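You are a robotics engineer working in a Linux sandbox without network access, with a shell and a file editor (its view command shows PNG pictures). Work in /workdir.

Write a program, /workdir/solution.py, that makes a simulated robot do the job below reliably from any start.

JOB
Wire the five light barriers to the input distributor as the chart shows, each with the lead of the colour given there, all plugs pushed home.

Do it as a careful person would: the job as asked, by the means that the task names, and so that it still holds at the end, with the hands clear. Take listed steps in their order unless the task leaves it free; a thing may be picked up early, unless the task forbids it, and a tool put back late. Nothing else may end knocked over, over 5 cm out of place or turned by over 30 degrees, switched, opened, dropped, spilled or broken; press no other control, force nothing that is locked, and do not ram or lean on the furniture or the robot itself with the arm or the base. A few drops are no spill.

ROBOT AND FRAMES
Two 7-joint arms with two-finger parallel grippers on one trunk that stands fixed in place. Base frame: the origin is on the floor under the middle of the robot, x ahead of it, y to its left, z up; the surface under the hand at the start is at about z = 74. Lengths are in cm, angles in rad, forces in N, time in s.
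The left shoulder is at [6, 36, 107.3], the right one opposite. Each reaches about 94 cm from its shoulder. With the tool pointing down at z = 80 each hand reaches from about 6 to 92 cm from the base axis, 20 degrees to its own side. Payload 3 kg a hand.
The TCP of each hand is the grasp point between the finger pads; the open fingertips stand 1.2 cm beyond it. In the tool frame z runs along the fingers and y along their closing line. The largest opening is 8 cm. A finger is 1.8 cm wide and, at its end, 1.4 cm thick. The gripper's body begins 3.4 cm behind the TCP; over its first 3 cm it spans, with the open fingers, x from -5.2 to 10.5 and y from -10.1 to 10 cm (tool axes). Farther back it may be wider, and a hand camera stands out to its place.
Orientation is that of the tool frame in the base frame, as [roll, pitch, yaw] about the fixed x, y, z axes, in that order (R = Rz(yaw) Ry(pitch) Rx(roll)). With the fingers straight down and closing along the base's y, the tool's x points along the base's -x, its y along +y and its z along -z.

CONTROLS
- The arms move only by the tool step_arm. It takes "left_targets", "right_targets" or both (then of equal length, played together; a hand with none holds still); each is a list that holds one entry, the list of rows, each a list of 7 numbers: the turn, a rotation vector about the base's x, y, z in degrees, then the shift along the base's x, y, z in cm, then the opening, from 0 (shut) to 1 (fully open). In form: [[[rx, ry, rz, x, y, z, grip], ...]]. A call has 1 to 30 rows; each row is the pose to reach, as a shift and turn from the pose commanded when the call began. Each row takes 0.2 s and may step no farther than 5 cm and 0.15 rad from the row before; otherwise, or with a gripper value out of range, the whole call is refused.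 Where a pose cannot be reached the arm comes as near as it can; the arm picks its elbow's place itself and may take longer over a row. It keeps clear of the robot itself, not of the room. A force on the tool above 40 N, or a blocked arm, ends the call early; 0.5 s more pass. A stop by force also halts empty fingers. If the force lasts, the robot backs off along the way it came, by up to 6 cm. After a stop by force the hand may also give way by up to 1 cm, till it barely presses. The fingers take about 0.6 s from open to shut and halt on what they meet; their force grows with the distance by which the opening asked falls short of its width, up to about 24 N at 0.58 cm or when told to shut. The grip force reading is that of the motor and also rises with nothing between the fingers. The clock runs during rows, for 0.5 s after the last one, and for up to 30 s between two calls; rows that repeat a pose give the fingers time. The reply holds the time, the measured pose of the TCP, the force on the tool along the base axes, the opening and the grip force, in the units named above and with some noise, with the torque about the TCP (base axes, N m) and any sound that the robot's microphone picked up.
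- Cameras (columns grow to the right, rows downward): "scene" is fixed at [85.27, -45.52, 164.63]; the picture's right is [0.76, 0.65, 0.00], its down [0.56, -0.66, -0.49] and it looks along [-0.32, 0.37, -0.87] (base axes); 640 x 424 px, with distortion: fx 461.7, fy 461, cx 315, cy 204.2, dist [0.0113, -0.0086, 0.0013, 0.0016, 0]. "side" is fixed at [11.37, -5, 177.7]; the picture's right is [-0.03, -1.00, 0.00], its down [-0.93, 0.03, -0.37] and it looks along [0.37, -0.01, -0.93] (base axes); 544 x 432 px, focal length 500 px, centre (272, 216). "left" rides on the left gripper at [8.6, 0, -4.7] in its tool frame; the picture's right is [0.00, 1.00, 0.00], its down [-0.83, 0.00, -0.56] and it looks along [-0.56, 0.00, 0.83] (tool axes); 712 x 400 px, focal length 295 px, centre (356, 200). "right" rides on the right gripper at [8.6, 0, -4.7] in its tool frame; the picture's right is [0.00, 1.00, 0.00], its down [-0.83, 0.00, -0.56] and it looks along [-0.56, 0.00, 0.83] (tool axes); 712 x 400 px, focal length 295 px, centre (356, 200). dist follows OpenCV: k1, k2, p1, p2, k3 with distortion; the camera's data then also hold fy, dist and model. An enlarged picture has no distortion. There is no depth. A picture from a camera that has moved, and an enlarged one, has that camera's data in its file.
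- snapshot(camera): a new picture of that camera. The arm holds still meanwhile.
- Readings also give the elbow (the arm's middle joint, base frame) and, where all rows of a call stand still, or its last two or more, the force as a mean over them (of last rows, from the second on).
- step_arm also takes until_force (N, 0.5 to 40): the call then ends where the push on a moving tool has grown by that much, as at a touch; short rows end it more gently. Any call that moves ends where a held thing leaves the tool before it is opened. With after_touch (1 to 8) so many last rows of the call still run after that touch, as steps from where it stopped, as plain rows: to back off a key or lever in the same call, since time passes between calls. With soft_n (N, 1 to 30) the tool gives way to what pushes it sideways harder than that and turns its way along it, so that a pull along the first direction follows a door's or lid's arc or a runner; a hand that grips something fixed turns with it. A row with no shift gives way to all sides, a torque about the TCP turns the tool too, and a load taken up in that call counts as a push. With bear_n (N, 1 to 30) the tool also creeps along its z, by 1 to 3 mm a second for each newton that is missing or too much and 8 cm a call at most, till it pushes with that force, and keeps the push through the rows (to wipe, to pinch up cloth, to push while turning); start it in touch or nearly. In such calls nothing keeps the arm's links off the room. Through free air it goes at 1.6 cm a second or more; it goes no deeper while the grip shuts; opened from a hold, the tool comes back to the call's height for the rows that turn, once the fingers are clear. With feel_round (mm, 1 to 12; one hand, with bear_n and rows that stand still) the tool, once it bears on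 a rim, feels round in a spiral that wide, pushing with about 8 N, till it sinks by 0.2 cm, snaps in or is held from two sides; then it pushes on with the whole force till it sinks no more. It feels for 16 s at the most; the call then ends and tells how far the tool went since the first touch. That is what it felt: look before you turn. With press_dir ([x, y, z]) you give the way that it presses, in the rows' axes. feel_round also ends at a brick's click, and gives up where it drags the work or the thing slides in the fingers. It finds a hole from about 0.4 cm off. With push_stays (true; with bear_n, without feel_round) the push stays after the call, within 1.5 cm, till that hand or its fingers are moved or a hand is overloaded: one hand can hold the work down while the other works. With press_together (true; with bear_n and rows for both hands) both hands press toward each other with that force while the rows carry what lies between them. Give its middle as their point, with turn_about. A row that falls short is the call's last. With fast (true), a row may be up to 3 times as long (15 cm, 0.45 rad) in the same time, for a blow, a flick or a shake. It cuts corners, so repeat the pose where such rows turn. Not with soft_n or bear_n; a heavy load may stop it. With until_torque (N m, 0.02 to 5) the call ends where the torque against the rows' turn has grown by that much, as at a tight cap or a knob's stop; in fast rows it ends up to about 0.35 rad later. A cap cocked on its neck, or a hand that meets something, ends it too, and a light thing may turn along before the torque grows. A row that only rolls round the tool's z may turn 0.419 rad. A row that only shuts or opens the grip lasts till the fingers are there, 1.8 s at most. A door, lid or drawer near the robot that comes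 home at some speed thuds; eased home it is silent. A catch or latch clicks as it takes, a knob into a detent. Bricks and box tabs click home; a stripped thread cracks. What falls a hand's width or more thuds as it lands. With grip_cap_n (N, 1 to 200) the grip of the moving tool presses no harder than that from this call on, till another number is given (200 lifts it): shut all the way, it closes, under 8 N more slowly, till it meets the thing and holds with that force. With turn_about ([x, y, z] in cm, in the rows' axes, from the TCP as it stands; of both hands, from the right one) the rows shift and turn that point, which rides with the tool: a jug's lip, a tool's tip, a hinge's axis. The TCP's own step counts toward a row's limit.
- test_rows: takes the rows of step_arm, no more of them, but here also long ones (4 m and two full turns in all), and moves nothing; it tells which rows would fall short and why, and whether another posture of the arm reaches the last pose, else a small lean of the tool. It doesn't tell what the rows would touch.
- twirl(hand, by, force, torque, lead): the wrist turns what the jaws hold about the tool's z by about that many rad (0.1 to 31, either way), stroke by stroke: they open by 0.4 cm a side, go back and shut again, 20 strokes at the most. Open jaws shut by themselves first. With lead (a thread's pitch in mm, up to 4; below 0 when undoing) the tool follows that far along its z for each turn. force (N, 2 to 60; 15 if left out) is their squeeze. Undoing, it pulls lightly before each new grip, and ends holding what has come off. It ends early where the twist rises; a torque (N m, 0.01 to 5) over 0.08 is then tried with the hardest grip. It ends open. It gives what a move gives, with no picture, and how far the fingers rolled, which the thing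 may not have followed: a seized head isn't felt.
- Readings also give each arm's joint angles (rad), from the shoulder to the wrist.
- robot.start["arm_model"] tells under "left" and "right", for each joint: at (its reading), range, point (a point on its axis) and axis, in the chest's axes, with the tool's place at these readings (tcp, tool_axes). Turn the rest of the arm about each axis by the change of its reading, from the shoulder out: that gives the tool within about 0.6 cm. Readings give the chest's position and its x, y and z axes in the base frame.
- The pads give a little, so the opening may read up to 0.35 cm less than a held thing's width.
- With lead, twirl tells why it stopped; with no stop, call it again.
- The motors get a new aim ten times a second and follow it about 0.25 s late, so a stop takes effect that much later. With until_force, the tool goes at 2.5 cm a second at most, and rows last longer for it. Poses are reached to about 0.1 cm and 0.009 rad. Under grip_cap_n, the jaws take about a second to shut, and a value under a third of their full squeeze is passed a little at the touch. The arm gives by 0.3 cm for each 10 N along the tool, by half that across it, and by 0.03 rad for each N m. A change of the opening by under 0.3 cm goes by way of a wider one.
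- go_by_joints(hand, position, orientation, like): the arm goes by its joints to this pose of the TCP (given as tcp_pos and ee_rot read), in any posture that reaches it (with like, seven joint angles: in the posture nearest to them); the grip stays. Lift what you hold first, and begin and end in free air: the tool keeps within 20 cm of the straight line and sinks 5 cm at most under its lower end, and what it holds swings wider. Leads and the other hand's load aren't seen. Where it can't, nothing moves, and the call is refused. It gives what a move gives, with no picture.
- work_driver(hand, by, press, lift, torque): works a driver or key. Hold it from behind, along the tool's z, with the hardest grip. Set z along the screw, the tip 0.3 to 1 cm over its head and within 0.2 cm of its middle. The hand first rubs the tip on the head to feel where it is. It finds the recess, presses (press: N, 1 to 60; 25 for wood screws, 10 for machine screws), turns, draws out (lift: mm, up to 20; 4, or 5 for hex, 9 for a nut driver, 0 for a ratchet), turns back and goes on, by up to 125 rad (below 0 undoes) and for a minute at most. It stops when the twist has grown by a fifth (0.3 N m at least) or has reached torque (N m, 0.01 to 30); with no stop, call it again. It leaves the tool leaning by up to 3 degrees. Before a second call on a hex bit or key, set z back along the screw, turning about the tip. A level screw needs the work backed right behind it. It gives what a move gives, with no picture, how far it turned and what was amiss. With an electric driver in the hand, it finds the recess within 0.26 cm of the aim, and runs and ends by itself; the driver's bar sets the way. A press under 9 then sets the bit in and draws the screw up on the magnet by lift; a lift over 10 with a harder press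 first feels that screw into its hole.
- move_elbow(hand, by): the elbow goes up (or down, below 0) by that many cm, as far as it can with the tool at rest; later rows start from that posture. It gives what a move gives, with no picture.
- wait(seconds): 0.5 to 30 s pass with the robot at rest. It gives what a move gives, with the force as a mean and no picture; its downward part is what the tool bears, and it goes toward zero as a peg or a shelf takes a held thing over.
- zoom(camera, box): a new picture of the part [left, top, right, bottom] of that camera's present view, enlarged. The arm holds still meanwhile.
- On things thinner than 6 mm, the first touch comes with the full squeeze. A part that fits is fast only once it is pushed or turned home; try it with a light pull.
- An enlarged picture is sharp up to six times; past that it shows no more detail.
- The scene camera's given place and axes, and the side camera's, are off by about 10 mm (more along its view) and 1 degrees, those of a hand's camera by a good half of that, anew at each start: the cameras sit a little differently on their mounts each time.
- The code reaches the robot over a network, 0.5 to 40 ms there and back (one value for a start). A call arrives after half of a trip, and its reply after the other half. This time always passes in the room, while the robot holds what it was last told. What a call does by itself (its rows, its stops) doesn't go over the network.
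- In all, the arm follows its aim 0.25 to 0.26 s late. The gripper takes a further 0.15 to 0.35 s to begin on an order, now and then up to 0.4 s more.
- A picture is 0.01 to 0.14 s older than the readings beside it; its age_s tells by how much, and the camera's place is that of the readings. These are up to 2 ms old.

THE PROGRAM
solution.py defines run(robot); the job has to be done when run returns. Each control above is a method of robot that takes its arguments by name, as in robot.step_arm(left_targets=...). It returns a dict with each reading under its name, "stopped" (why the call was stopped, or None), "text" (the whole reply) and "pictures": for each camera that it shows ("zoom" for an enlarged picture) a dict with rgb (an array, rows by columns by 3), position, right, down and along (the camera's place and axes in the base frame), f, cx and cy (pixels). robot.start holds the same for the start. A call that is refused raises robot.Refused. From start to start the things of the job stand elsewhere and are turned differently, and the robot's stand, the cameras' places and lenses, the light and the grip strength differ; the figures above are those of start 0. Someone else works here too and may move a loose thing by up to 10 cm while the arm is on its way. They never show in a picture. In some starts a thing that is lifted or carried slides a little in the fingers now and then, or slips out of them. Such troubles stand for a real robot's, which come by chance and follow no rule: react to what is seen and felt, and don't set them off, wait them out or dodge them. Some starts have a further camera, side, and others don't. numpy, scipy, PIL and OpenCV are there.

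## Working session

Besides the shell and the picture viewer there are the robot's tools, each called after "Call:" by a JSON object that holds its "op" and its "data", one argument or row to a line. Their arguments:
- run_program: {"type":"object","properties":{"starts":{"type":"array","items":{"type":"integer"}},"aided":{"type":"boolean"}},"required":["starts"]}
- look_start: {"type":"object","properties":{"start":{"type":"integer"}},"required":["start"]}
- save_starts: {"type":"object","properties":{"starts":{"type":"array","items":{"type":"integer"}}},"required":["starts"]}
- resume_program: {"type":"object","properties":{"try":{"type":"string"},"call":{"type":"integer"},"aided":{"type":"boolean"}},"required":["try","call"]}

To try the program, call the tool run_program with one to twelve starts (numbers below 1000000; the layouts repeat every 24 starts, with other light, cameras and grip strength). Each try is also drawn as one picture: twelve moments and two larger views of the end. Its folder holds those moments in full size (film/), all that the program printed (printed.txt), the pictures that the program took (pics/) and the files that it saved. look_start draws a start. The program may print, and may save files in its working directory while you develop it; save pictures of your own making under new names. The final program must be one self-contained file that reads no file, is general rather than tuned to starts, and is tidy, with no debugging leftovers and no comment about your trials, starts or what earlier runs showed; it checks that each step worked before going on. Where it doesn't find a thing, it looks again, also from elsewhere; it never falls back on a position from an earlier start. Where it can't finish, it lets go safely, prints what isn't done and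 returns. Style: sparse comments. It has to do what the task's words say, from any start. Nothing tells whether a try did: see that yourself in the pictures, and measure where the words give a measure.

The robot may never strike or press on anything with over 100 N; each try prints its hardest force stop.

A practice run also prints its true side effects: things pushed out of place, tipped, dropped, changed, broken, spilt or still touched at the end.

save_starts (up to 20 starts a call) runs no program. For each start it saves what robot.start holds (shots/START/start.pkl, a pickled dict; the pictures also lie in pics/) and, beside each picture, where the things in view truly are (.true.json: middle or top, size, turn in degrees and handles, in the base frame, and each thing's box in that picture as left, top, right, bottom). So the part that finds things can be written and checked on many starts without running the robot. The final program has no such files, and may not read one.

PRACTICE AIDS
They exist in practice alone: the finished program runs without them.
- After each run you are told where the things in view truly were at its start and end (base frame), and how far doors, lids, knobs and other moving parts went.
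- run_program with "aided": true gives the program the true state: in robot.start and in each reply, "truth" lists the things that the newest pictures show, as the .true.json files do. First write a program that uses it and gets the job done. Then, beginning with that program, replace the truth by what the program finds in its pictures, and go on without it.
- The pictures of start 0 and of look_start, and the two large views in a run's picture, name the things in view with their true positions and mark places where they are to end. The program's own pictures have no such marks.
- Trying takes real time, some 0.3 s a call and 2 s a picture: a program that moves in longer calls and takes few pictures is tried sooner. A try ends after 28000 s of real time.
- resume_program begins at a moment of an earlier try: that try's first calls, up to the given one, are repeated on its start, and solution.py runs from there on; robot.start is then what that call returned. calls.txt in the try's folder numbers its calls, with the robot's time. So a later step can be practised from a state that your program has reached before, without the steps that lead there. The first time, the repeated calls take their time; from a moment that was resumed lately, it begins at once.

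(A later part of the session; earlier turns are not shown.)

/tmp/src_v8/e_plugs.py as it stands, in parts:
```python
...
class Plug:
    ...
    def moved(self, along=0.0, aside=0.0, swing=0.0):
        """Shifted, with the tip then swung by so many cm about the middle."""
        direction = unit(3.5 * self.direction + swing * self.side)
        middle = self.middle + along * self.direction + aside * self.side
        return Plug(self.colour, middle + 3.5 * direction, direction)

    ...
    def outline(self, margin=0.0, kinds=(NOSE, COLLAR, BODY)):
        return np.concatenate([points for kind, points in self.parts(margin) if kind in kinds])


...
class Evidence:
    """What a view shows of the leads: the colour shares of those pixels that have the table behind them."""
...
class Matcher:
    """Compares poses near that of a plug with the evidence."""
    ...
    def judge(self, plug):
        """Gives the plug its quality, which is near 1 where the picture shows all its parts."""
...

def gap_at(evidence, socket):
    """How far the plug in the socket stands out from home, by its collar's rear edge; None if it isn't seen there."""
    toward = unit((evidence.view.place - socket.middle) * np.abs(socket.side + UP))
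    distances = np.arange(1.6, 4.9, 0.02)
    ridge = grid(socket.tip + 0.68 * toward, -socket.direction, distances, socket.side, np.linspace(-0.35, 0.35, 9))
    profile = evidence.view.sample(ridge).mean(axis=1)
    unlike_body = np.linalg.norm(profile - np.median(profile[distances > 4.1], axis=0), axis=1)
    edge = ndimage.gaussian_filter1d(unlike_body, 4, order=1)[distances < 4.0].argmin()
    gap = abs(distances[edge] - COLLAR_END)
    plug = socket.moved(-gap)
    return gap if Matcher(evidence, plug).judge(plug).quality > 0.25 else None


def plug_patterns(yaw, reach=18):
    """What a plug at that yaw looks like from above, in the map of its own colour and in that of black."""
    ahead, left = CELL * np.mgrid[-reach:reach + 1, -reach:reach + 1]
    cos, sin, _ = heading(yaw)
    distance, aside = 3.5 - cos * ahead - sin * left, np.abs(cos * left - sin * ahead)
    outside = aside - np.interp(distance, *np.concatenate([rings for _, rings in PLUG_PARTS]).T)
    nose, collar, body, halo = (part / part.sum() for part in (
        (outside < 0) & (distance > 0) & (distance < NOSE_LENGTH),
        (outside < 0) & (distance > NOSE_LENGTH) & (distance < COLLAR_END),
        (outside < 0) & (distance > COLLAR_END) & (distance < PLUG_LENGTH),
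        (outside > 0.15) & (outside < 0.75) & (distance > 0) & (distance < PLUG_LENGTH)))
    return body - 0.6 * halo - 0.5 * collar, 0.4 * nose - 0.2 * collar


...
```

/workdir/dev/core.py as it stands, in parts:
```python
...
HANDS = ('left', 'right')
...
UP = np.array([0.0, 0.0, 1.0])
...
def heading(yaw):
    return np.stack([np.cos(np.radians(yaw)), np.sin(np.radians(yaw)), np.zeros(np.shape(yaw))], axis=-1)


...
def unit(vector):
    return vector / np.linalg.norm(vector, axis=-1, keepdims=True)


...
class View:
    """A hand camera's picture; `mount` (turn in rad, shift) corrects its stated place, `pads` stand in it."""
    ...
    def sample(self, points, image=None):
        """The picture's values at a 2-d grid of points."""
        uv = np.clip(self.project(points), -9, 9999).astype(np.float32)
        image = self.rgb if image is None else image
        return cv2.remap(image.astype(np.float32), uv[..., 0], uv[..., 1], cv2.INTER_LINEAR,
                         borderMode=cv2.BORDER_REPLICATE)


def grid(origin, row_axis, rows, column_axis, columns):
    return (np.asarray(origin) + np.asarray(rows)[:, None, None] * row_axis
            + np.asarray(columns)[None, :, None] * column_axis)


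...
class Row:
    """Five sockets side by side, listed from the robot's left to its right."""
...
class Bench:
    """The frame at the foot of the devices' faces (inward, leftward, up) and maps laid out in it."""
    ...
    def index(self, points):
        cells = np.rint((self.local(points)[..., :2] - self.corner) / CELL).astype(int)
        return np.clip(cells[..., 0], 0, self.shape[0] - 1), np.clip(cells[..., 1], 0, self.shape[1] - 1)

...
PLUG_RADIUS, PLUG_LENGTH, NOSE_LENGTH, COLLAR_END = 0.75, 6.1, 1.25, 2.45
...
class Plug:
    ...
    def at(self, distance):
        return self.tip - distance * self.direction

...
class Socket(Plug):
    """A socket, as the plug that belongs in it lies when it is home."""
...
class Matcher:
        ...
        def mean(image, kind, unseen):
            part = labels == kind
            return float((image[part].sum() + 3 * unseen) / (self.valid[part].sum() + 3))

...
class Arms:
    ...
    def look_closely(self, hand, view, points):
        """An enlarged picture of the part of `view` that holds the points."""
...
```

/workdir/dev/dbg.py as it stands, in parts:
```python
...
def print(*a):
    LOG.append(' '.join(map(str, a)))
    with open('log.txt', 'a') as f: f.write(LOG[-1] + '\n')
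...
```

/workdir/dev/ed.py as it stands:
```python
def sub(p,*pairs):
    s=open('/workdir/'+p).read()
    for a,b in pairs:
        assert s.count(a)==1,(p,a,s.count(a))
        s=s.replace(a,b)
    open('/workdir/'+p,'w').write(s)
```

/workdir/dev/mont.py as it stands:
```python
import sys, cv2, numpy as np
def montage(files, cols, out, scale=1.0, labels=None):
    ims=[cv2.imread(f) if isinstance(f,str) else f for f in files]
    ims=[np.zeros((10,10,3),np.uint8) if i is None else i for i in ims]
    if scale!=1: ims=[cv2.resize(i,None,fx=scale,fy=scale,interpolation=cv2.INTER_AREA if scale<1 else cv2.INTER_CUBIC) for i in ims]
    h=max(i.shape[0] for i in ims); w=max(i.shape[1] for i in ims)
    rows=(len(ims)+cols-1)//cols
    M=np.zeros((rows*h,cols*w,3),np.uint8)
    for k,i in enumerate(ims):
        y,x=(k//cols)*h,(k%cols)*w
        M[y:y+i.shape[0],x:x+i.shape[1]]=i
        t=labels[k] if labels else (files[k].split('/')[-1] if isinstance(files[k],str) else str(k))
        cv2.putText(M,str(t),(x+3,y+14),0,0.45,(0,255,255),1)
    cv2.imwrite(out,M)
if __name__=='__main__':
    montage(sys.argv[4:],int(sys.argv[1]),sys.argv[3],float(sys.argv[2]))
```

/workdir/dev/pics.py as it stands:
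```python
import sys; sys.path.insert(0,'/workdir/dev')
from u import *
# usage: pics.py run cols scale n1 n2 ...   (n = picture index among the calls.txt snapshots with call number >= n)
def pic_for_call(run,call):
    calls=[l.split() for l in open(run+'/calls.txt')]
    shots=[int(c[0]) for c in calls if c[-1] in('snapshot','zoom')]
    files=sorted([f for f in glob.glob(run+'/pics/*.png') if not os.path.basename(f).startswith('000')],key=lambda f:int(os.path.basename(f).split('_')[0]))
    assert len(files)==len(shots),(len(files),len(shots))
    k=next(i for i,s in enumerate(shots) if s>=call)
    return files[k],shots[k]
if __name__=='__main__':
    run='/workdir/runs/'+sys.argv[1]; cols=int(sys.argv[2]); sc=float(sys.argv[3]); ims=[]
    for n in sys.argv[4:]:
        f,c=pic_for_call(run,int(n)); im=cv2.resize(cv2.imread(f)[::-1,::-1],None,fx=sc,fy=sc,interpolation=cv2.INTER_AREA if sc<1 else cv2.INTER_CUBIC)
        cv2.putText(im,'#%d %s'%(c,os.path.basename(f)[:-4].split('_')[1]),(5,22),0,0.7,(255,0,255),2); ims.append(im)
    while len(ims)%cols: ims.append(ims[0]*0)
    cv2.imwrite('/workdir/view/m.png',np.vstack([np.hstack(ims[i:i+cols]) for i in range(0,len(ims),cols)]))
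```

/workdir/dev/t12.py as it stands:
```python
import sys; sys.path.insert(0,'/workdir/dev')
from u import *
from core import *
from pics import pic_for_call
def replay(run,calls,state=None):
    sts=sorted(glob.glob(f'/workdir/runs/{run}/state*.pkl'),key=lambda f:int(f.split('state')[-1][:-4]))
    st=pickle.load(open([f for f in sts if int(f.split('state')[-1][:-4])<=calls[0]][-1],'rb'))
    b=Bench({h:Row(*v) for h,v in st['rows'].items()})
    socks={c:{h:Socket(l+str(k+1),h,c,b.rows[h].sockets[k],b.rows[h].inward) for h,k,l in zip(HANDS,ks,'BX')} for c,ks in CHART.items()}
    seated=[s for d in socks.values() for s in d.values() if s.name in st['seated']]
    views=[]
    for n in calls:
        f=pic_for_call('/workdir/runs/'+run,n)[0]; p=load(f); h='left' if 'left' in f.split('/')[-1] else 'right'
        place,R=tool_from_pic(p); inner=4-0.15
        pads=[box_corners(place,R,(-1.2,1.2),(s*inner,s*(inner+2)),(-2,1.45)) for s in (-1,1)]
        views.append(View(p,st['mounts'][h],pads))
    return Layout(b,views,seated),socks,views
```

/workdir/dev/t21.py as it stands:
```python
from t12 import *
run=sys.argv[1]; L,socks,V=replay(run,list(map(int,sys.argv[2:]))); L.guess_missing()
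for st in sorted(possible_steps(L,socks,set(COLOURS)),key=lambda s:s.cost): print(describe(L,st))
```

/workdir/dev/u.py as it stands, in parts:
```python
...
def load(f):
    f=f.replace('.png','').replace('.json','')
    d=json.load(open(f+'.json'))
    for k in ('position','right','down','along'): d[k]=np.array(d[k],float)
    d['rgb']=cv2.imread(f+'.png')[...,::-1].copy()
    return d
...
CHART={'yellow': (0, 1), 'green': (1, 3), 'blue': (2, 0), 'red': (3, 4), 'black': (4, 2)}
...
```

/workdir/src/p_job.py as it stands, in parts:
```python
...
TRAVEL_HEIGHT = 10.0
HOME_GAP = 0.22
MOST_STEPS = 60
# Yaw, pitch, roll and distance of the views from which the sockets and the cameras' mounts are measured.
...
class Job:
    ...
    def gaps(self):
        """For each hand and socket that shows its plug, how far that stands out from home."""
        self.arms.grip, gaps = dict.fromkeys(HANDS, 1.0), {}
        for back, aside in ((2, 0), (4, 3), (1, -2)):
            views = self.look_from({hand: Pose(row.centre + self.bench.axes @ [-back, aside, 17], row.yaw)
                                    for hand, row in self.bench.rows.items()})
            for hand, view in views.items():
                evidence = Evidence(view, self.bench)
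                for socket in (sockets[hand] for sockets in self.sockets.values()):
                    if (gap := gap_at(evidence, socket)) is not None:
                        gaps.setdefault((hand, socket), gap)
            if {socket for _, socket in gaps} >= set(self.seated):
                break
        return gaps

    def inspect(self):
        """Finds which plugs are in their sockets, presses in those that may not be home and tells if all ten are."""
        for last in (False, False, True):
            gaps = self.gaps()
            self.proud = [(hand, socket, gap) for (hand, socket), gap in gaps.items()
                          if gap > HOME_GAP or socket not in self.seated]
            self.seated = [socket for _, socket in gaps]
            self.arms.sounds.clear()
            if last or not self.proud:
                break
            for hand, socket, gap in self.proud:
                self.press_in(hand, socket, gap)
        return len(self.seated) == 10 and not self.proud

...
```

```bash
cd /workdir && cat runs/031_start104/log.txt; ls runs/031_start104/pics | grep png | tr '\n' ' '; cat dev/u.py | head -30
```

```text
pictures before
left 0 0.00@3 0.00@4 0.00@7 0.00@11 0.00@10 0.01@14 0.01@14 | left out by 0.00
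left 1 0.00@3 0.00@6 0.00@7 0.00@12 0.00@13 0.01@15 | left out by 0.00
left 2 0.00@3 0.00@3 0.00@8 0.00@8 0.00@7 0.01@11 0.01@15 | left out by 0.00
left 3 0.00@-0 0.00@2 0.01@6 0.01@7 0.01@9 0.01@9 0.01@10 0.02@14 | left out by 0.00
left 4 0.00@3 0.00@6 0.01@10 0.01@7 0.01@10 0.02@12 0.02@15 | left out by 0.00
right 0 0.00@2 0.00@4 0.01@6 0.01@6 0.01@8 0.02@9 0.02@10 0.02@11 0.03@14 0.03@17 | left out by 0.00
right 1 0.00@-0 0.00@1 0.00@4 -0.01@7 -0.01@8 0.00@11 0.00@12 0.00@11 0.01@14 | left out by 0.00
right 2 0.00@3 0.00@4 0.01@9 0.01@7 0.04@12 0.04@11 0.04@16 | left out by 0.00
right 3 0.00@4 0.00@5 0.00@8 0.00@8 0.02@12 0.02@12 0.03@14 0.03@16 | left out by 0.00
right 4 0.00@-0 0.00@4 0.00@7 0.00@7 0.01@11 0.01@10 0.02@14 | left out by 0.00
pictures after
left 0 0.00@2 0.00@1 0.00@7 0.01@9 0.01@9 0.02@13 0.02@13 0.02@14 0.02@16 | left out by 0.16
left 1 0.00@1 0.01@7 0.02@9 0.02@9 0.02@12 0.02@12 0.02@13 0.03@17 | left out by 0.27
left 2 0.00@3 0.00@3 0.00@6 0.00@8 0.02@10 0.02@13 0.03@16 | left out by 0.13
left 3 0.00@0 0.00@2 0.00@2 0.00@4 0.02@10 0.02@10 0.02@11 0.02@11 0.02@14 | left out by 0.22
left 4 0.00@1 0.00@6 0.00@8 0.00@8 0.01@12 0.01@11 0.03@14 | left out by 0.27
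right 0 0.00@4 0.00@5 0.01@7 0.01@7 0.01@7 0.03@9 0.03@10 0.04@15 | left out by 0.09
right 1 0.00@0 0.01@4 0.01@6 0.01@6 0.01@7 0.04@10 0.04@13 0.04@13 0.04@13 0.05@17 | left out by 0.15
right 2 0.00@1 0.00@3 0.00@7 0.03@10 0.03@10 0.04@15 | left out by 0.25
right 3 0.00@2 0.00@6 0.00@10 0.00@8 0.00@8 0.00@11 0.00@11 0.00@14 0.01@15 | left out by 0.17
right 4 0.01@3 0.01@7 0.01@8 0.02@11 0.02@12 0.02@17 | left out by 0.21
pictures pulled
1138_left.png 1139_right.png 1140_zoom.png 1141_zoom.png 1143_left.png 1144_right.png 1145_zoom.png 1146_zoom.png 513_left.png 514_right.png 515_zoom.png 516_zoom.png 518_left.png 519_right.png 520_zoom.png 521_zoom.png 687_left.png 688_right.png 689_zoom.png 690_zoom.png 692_left.png 693_right.png 694_zoom.png 695_zoom.png import json, cv2, numpy as np, sys, glob, os
sys.path.insert(0,'/workdir/dev'); sys.path.insert(0,'/workdir')
from mont import montage
np.set_printoptions(precision=2,suppress=True,linewidth=170)
def load(f):
    f=f.replace('.png','').replace('.json','')
    d=json.load(open(f+'.json'))
    for k in ('position','right','down','along'): d[k]=np.array(d[k],float)
    d['rgb']=cv2.imread(f+'.png')[...,::-1].copy()
    return d
def ray(p,u,v):
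    d=p['along']+p['right']*(u-p['cx'])/p['f']+p['down']*(v-p['cy'])/p['f']
    return d/np.linalg.norm(d)
def tri(obs):
    A=np.zeros((3,3));b=np.zeros(3)
    for p,u,v in obs:
        d=ray(p,u,v);M=np.eye(3)-np.outer(d,d);A+=M;b+=M@p['position']
    return np.linalg.solve(A,b)
def onz(p,u,v,z):
    d=ray(p,u,v);return p['position']+d*(z-p['position'][2])/d[2]
def onx(p,u,v,x):
    d=ray(p,u,v);return p['position']+d*(x-p['position'][0])/d[0]
def lastrun(): return sorted(glob.glob('/workdir/runs/*'),key=lambda s:int(os.path.basename(s).split('_')[0]))[-1]
def tool_from_pic(p):
    A=np.column_stack([p['right'],p['down'],p['along']])
    a=np.radians(34.25)
    T=np.column_stack([[0,1,0],[-np.cos(a),0,-np.sin(a)],[-np.sin(a),0,np.cos(a)]])
    R=A@T.T
    return p['position']-R@np.array([8.6,0,-4.7]),R
PROFILE=[(0,0.35),(0.15,0.45),(1.2,0.45),(1.2,0.75),(2.4,0.75),(4.9,0.75),(5.3,0.45),(6.1,0.32)]
```

```bash
cd /workdir/dev && cat > gapcal2.py <<'E'
from t12 import *
st=pickle.load(open('/workdir/runs/030_start104/state455.pkl','rb'))
b=Bench({h:Row(*v) for h,v in st['rows'].items()})
def signed(view, socket):
    toward = unit((view.place - socket.middle) * np.abs(socket.side + UP))
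    distances = np.arange(1.6, 4.9, 0.02)
    ridge = grid(socket.tip + 0.68 * toward, -socket.direction, distances, socket.side, np.linspace(-0.35, 0.35, 9))
    profile = view.sample(ridge).mean(axis=1)
    unlike_body = np.linalg.norm(profile - np.median(profile[distances > 4.1], axis=0), axis=1)
    edge = ndimage.gaussian_filter1d(unlike_body, 4, order=1)[distances < 4.0].argmin()
    return distances[edge] - COLLAR_END
def arc(view, socket):
    toward = unit((view.place - socket.middle) * np.abs(socket.side + UP))
    distances = np.arange(1.6, 4.9, 0.01)
    a=np.radians(np.linspace(-35,35,15)); other=np.cross(toward,socket.direction)
    pts=socket.at(distances[:,None,None])+PLUG_RADIUS*(np.outer(np.cos(a),toward)+np.outer(np.sin(a),other))
    im=view.sample(pts)
    unlike=np.linalg.norm(im-np.median(im[(distances>4.1)],axis=0),axis=2)
    e=ndimage.gaussian_filter1d(unlike,5,axis=0,order=1)[distances<4].argmin(axis=0)
    return np.median(distances[e])-COLLAR_END
if __name__=='__main__':
  D='/workdir/runs/031_start104/pics/'
  print('truth pulled 0.16 0.27 0.13 0.22 0.27 | 0.09 0.15 0.25 0.17 0.21 (less ~0.03)')
  for fn in (signed,arc):
   for kind,off in (('plain',0),('zoom',2)):
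    for n in (513,518,687,692,1138,1143):
        out=[]
        for i,h in enumerate(HANDS):
            p=load(glob.glob(D+'%d_*.png'%(n+i+off))[0]); v=View(p,st['mounts'][h])
            out+=[fn(v,Socket('',h,'red',s,b.rows[h].inward)) for s in b.rows[h].sockets]
        print(fn.__name__,kind,n,' '.join('%5.2f'%x for x in out))
E
python gapcal2.py; python - <<'E'
import cv2,numpy as np
D='/workdir/runs/031_start104/pics/'
ims=[cv2.imread(D+f) for f in ('689_zoom.png','690_zoom.png','1140_zoom.png','1141_zoom.png')]
print([i.shape for i in ims])
h=min(i.shape[0] for i in ims);w=min(i.shape[1] for i in ims); ims=[i[:h,:w] for i in ims]
cv2.imwrite('/workdir/view/m.png',np.vstack([np.hstack(ims[:2]),np.hstack(ims[2:])]))
E
```

```text
truth pulled 0.16 0.27 0.13 0.22 0.27 | 0.09 0.15 0.25 0.17 0.21 (less ~0.03)
signed plain 513  0.01 -0.05 -0.03  0.01 -0.01 -0.05  0.01 -0.03 -0.01 -0.01
signed plain 518 -0.03 -0.05 -0.07  0.01 -0.01  0.13 -0.09 -0.03 -0.03 -0.05
signed plain 687 -0.01 -0.05 -0.01 -0.01 -0.03  0.01 -0.01  0.01 -0.03 -0.01
signed plain 692 -0.03 -0.05 -0.09 -0.03 -0.03  0.15 -0.03 -0.01 -0.05 -0.03
signed plain 1138  0.17  0.25  0.09  0.19  0.23  0.05  0.15  0.27  0.13  0.21
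signed plain 1143  0.15  0.23  0.07  0.17  0.23  0.21  0.13  0.23  0.09  0.19
signed zoom 513 -0.03 -0.05  0.01 -0.01 -0.03 -0.01  0.01 -0.01 -0.03 -0.03
signed zoom 518 -0.01 -0.03 -0.01 -0.01 -0.03 -0.01  0.01 -0.01 -0.03 -0.03
signed zoom 687 -0.03 -0.03 -0.01 -0.01 -0.03 -0.01  0.01  0.01 -0.01 -0.01
signed zoom 692 -0.01 -0.03 -0.01 -0.01 -0.03 -0.01  0.01 -0.01 -0.05 -0.05
signed zoom 1138  0.15  0.23  0.11  0.19  0.23  0.07  0.15  0.25  0.13  0.23
signed zoom 1143  0.15  0.25  0.09  0.17  0.21  0.05  0.11  0.23  0.11  0.19
arc plain 513 -0.01 -0.02 -0.02  0.01  0.00 -0.07 -0.03 -0.01 -0.06 -0.01
arc plain 518  0.00 -0.04 -0.03  0.02  0.01 -0.11 -0.05 -0.02 -0.08 -0.03
arc plain 687 -0.03 -0.02 -0.02 -0.01 -0.02 -0.04 -0.02  0.02 -0.02 -0.01
arc plain 692 -0.02 -0.03 -0.06 -0.01 -0.01 -0.10 -0.03  0.00 -0.06 -0.01
arc plain 1138  0.18  0.26  0.10  0.20  0.24  0.03  0.12  0.28  0.14  0.23
arc plain 1143  0.19  0.25  0.08  0.18  0.25 -0.04  0.08  0.22  0.10  0.19
arc zoom 513 -0.01 -0.03  0.00  0.00 -0.02 -0.01 -0.01 -0.01 -0.02  0.00
arc zoom 518  0.01 -0.02  0.01  0.01  0.00 -0.02  0.01  0.00 -0.01 -0.01
arc zoom 687 -0.01 -0.01  0.00  0.01 -0.01  0.01  0.01  0.01  0.01  0.02
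arc zoom 692  0.00 -0.02  0.00  0.01 -0.01 -0.03  0.00  0.00  0.00 -0.01
arc zoom 1138  0.17  0.26  0.11  0.19  0.23  0.09  0.13  0.26  0.14  0.23
arc zoom 1143  0.19  0.26  0.10  0.18  0.23  0.04  0.11  0.25  0.12  0.21
[(400, 712, 3), (400, 712, 3), (400, 712, 3), (400, 712, 3)]
```

View /workdir/view/m.png

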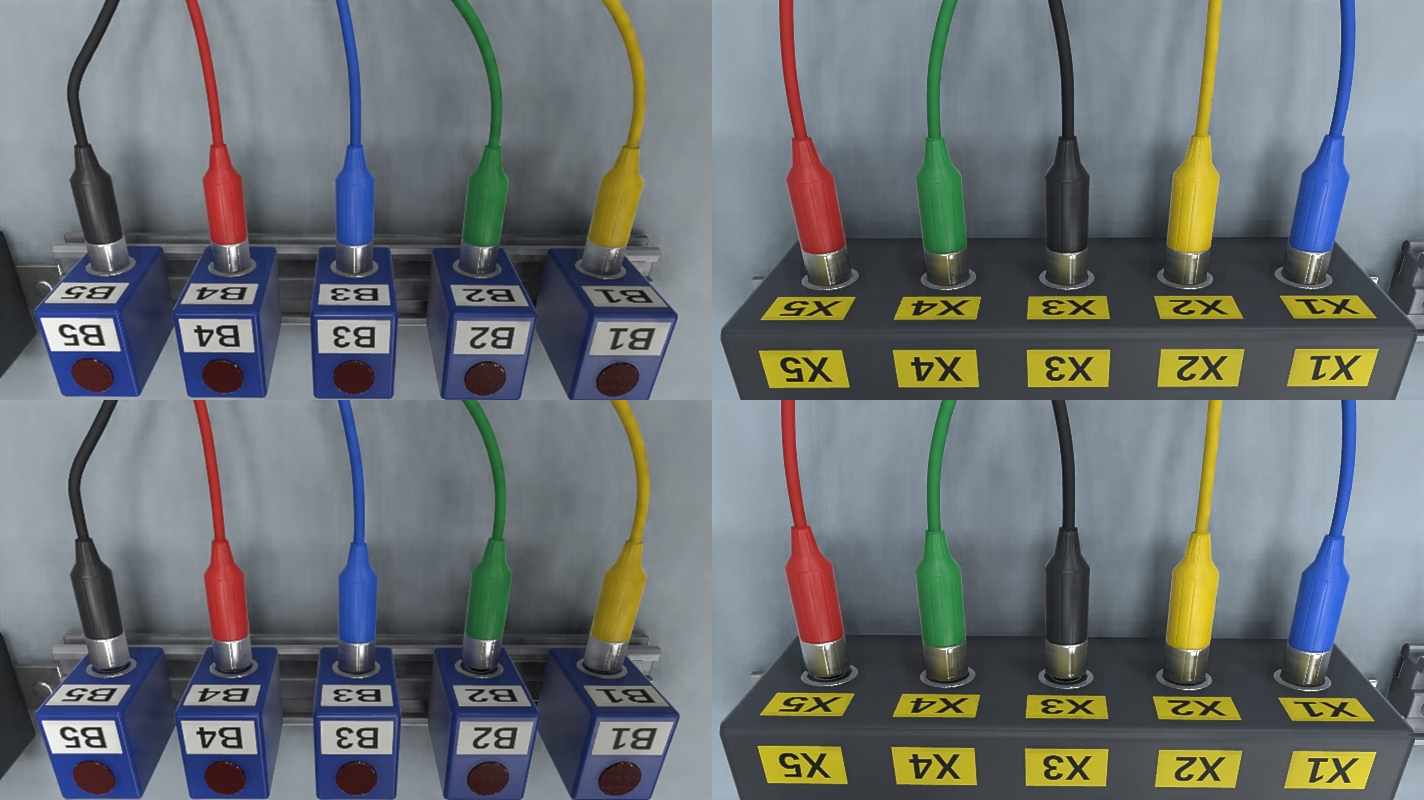

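```bash
cd /workdir && grep -n "#356" runs/030_start72/log.txt | cut -c1-400; sed -n 345,368p runs/030_start72/calls.txt | tr '\n' ';'; cd dev && python t21.py 030_start72 345 346 349; python pics.py 030_start72 2 1 345 349 352 368
```

```text
59:   #356 l [] [49.7, 23.73, 75.41] [-0.6, 0.0, 0.2] 1.36 in row 1 (left hand): the force on the tool passed its limit at 40  []
345 599.9 s snapshot;346 600.0 s snapshot;347 603.3 s step_arm;348 604.0 s step_arm;349 604.1 s snapshot;350 608.0 s step_arm;351 608.7 s step_arm;352 608.7 s snapshot;353 609.9 s step_arm;354 610.7 s step_arm;355 613.4 s step_arm;356 614.6 s step_arm;357 618.6 s step_arm;358 620.4 s step_arm;359 624.0 s step_arm;360 624.8 s step_arm;361 625.5 s step_arm;362 628.3 s step_arm;363 629.2 s step_arm;364 630.8 s step_arm;365 638.5 s step_arm;366 639.3 s step_arm;367 642.8 s step_arm;368 642.9 s snapshot;24.1 yellow/left/lay (-15 27 1) s1.9 k-140 p12 r0 d0.68 c6.8 to (-17 29 2) -87
25.3 green/left/lay (-12 26 1) s1.1 k-40 p-12 r0 d0.68 c6.9 to (-12 21 2) 86
```

View /workdir/view/m.png

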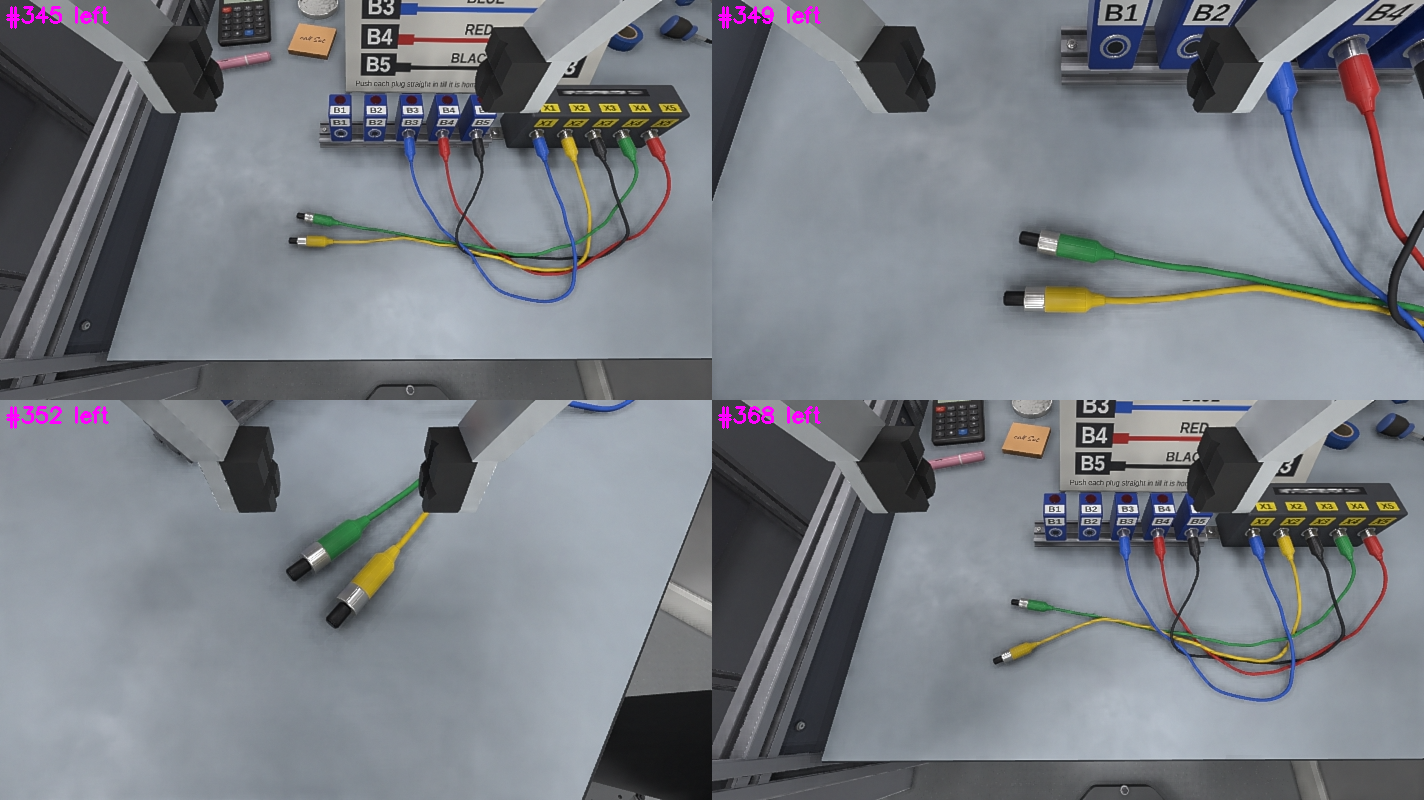

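```bash
cd /workdir && python - <<'E'
import glob,re,collections
c=collections.Counter()
for f in sorted(glob.glob('runs/*/log.txt')):
    step=None
    for l in open(f):
        if l.startswith('STEP') or l.startswith('   second'):
            step=l.strip()
            m=re.search(r's([\d.]+) k(-?\d+) p(-?\d+) r(-?\d+) d([\d.]+)',l)
            if m and float(m[1])>0 :
                k=abs((int(m[2])+90)%180-90); c[(k>=30, int(m[3]))]+=1
        if 'passed its limit' in l and l.startswith('   #'): print(f[5:18],step[:90],'\n      ',l[:110].strip())
print(sorted(c.items()))
E
grep -n "grip_cap" solution.py src/*.py | head
```

```text
021_start39/l STEP 0.0 green/right/lay  (-17.4 -24.1 0.8) s2.7 k0 p0 r0 d0.68 c0.7 to (-8.7 -9.8 1.5) -7 
       #188 r ['until_force'] [71.09, -18.79, 78.53] [-0.1, 0.4, 1.1] 1.37 in row 6 (right hand): the force on the
023_start48/l STEP 13.3 red/right/pull  (-19.9 4.9 0.2) s0.0 k0 p0 r0 d1.03 c0.0 tow (-13.6 1.5 4.0)>(-1 
       #587 l [] [44.83, 17.33, 107.99] [0.0, 0.2, 0.2] 8.01 in row 14 (right hand): the force on the tool passed
025_start55/l STEP 9.4 yellow/right/lay  (-19.8 -15.4 0.8) s1.1 k180 p0 r0 d0.68 c3.3 to (-17.1 -15.4 1. 
       #630 l [] [51.38, 32.31, 106.22] [0.2, -0.9, -0.6] 8.02 in row 3 (right hand): the force on the tool passed
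030_start72/l STEP 24.1 yellow/left/lay  (-15.4 27.0 0.8) s1.9 k-140 p12 r0 d0.68 c6.8 to (-17.1 29.4 1. 
       #356 l [] [49.7, 23.73, 75.41] [-0.6, 0.0, 0.2] 1.36 in row 1 (left hand): the force on the tool passed its
[((False, -16), 3), ((False, -12), 10), ((False, -9), 14), ((False, -5), 6), ((False, 0), 862), ((False, 4), 10), ((False, 12), 4), ((False, 24), 3), ((True, -12), 3), ((True, -9), 1), ((True, -5), 3), ((True, 0), 22), ((True, 4), 2), ((True, 12), 1), ((True, 24), 1)]
```

```bash
cd /workdir/dev && python - <<'E'
from ed import sub
s=open('/workdir/src/e_plugs.py').read()
old=s[s.index('def gap_at('):s.index('def plug_patterns')]
new='''def gap_at(evidence, close, socket):
    """How far the plug in the socket stands out from home, by its collar's rear edge; None if it isn't seen there."""
    across = unit(np.cross(close.place - socket.middle, socket.direction))
    arc = PLUG_RADIUS * heading(np.linspace(-35, 35, 15))[:, :2] @ [np.cross(socket.direction, across), across]
    distances = np.arange(1.6, 4.9, 0.01)
    image = close.sample(socket.at(distances[:, None, None]) + arc)
    unlike_body = np.linalg.norm(image - np.median(image[distances > 4.1], axis=0), axis=2)
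    edges = ndimage.gaussian_filter1d(unlike_body, 5, axis=0, order=1)[distances < 4.0].argmin(axis=0)
    offset = np.median(distances[edges]) - COLLAR_END
    # An edge well inside home is a misreading, so it counts as a gap too.
    gap = max(offset, -offset - 0.1)
    plug = socket.moved(-gap)
    return gap if Matcher(evidence, plug).judge(plug).quality > 0.25 else None


'''
sub('src/e_plugs.py',(old,new))
sub('src/p_job.py',
("""HOME_GAP = 0.22
""","""# The gap that a plug at home may seem to have: at the first look, and after it was pressed in once or twice.
HOME_GAPS = (0.09, 0.12, 0.16)
"""),
("""                evidence = Evidence(view, self.bench)
                for socket in (sockets[hand] for sockets in self.sockets.values()):
                    if (gap := gap_at(evidence, socket)) is not None:
""","""                evidence, row = Evidence(view, self.bench), [sockets[hand] for sockets in self.sockets.values()]
                close = self.arms.look_closely(hand, view, [socket.outline(1.0) for socket in row])
                for socket in row:
                    if (gap := gap_at(evidence, close, socket)) is not None:
"""),
("""        for last in (False, False, True):
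            gaps = self.gaps()
""","""        for allowed in HOME_GAPS:
            gaps = self.gaps()
"""),
("if gap > HOME_GAP or socket","if gap > allowed or socket"),
("            if last or not self.proud:\n","            if allowed == HOME_GAPS[-1] or not self.proud:\n"))
E
cd .. && dev/build.sh dev/dbg.py && cd dev && python - <<'E'
from t12 import *
st=pickle.load(open('/workdir/runs/030_start104/state455.pkl','rb'))
b=Bench({h:Row(*v) for h,v in st['rows'].items()})
D='/workdir/runs/031_start104/pics/'
for n in (513,518,687,692,1138,1143):
    out=[]
    for i,h in enumerate(HANDS):
        v,z=(View(load(glob.glob(D+'%d_*.png'%(n+i+off))[0]),st['mounts'][h]) for off in (0,2))
        e=Evidence(v,b)
        g={ks[i]:gap_at(e,z,Socket('',h,c,b.rows[h].sockets[ks[i]],b.rows[h].inward)) for c,ks in CHART.items()}
        out+=[g[k] for k in range(5)]
    print(n,' '.join('%5.2f'%x if x is not None else ' none' for x in out))
E
awk 'length>120' ../src/*.py
```

```text
513 -0.01 -0.03  0.00  0.01 -0.02 -0.01 -0.01 -0.01 -0.02  0.00
518  0.01 -0.02  0.01  0.01  0.00 -0.02  0.01  0.00 -0.01 -0.01
687 -0.01 -0.01  0.00  0.01 -0.01  0.01  0.01  0.01  0.01  0.02
692  0.00 -0.02  0.00  0.01  0.00 -0.03  0.00  0.00  0.00 -0.01
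1138  0.17  0.26  0.11  0.19  0.23  0.09  0.13  0.26  0.14  0.23
1143  0.19  0.26  0.10  0.18  0.23  0.04  0.12  0.24  0.12  0.21
```

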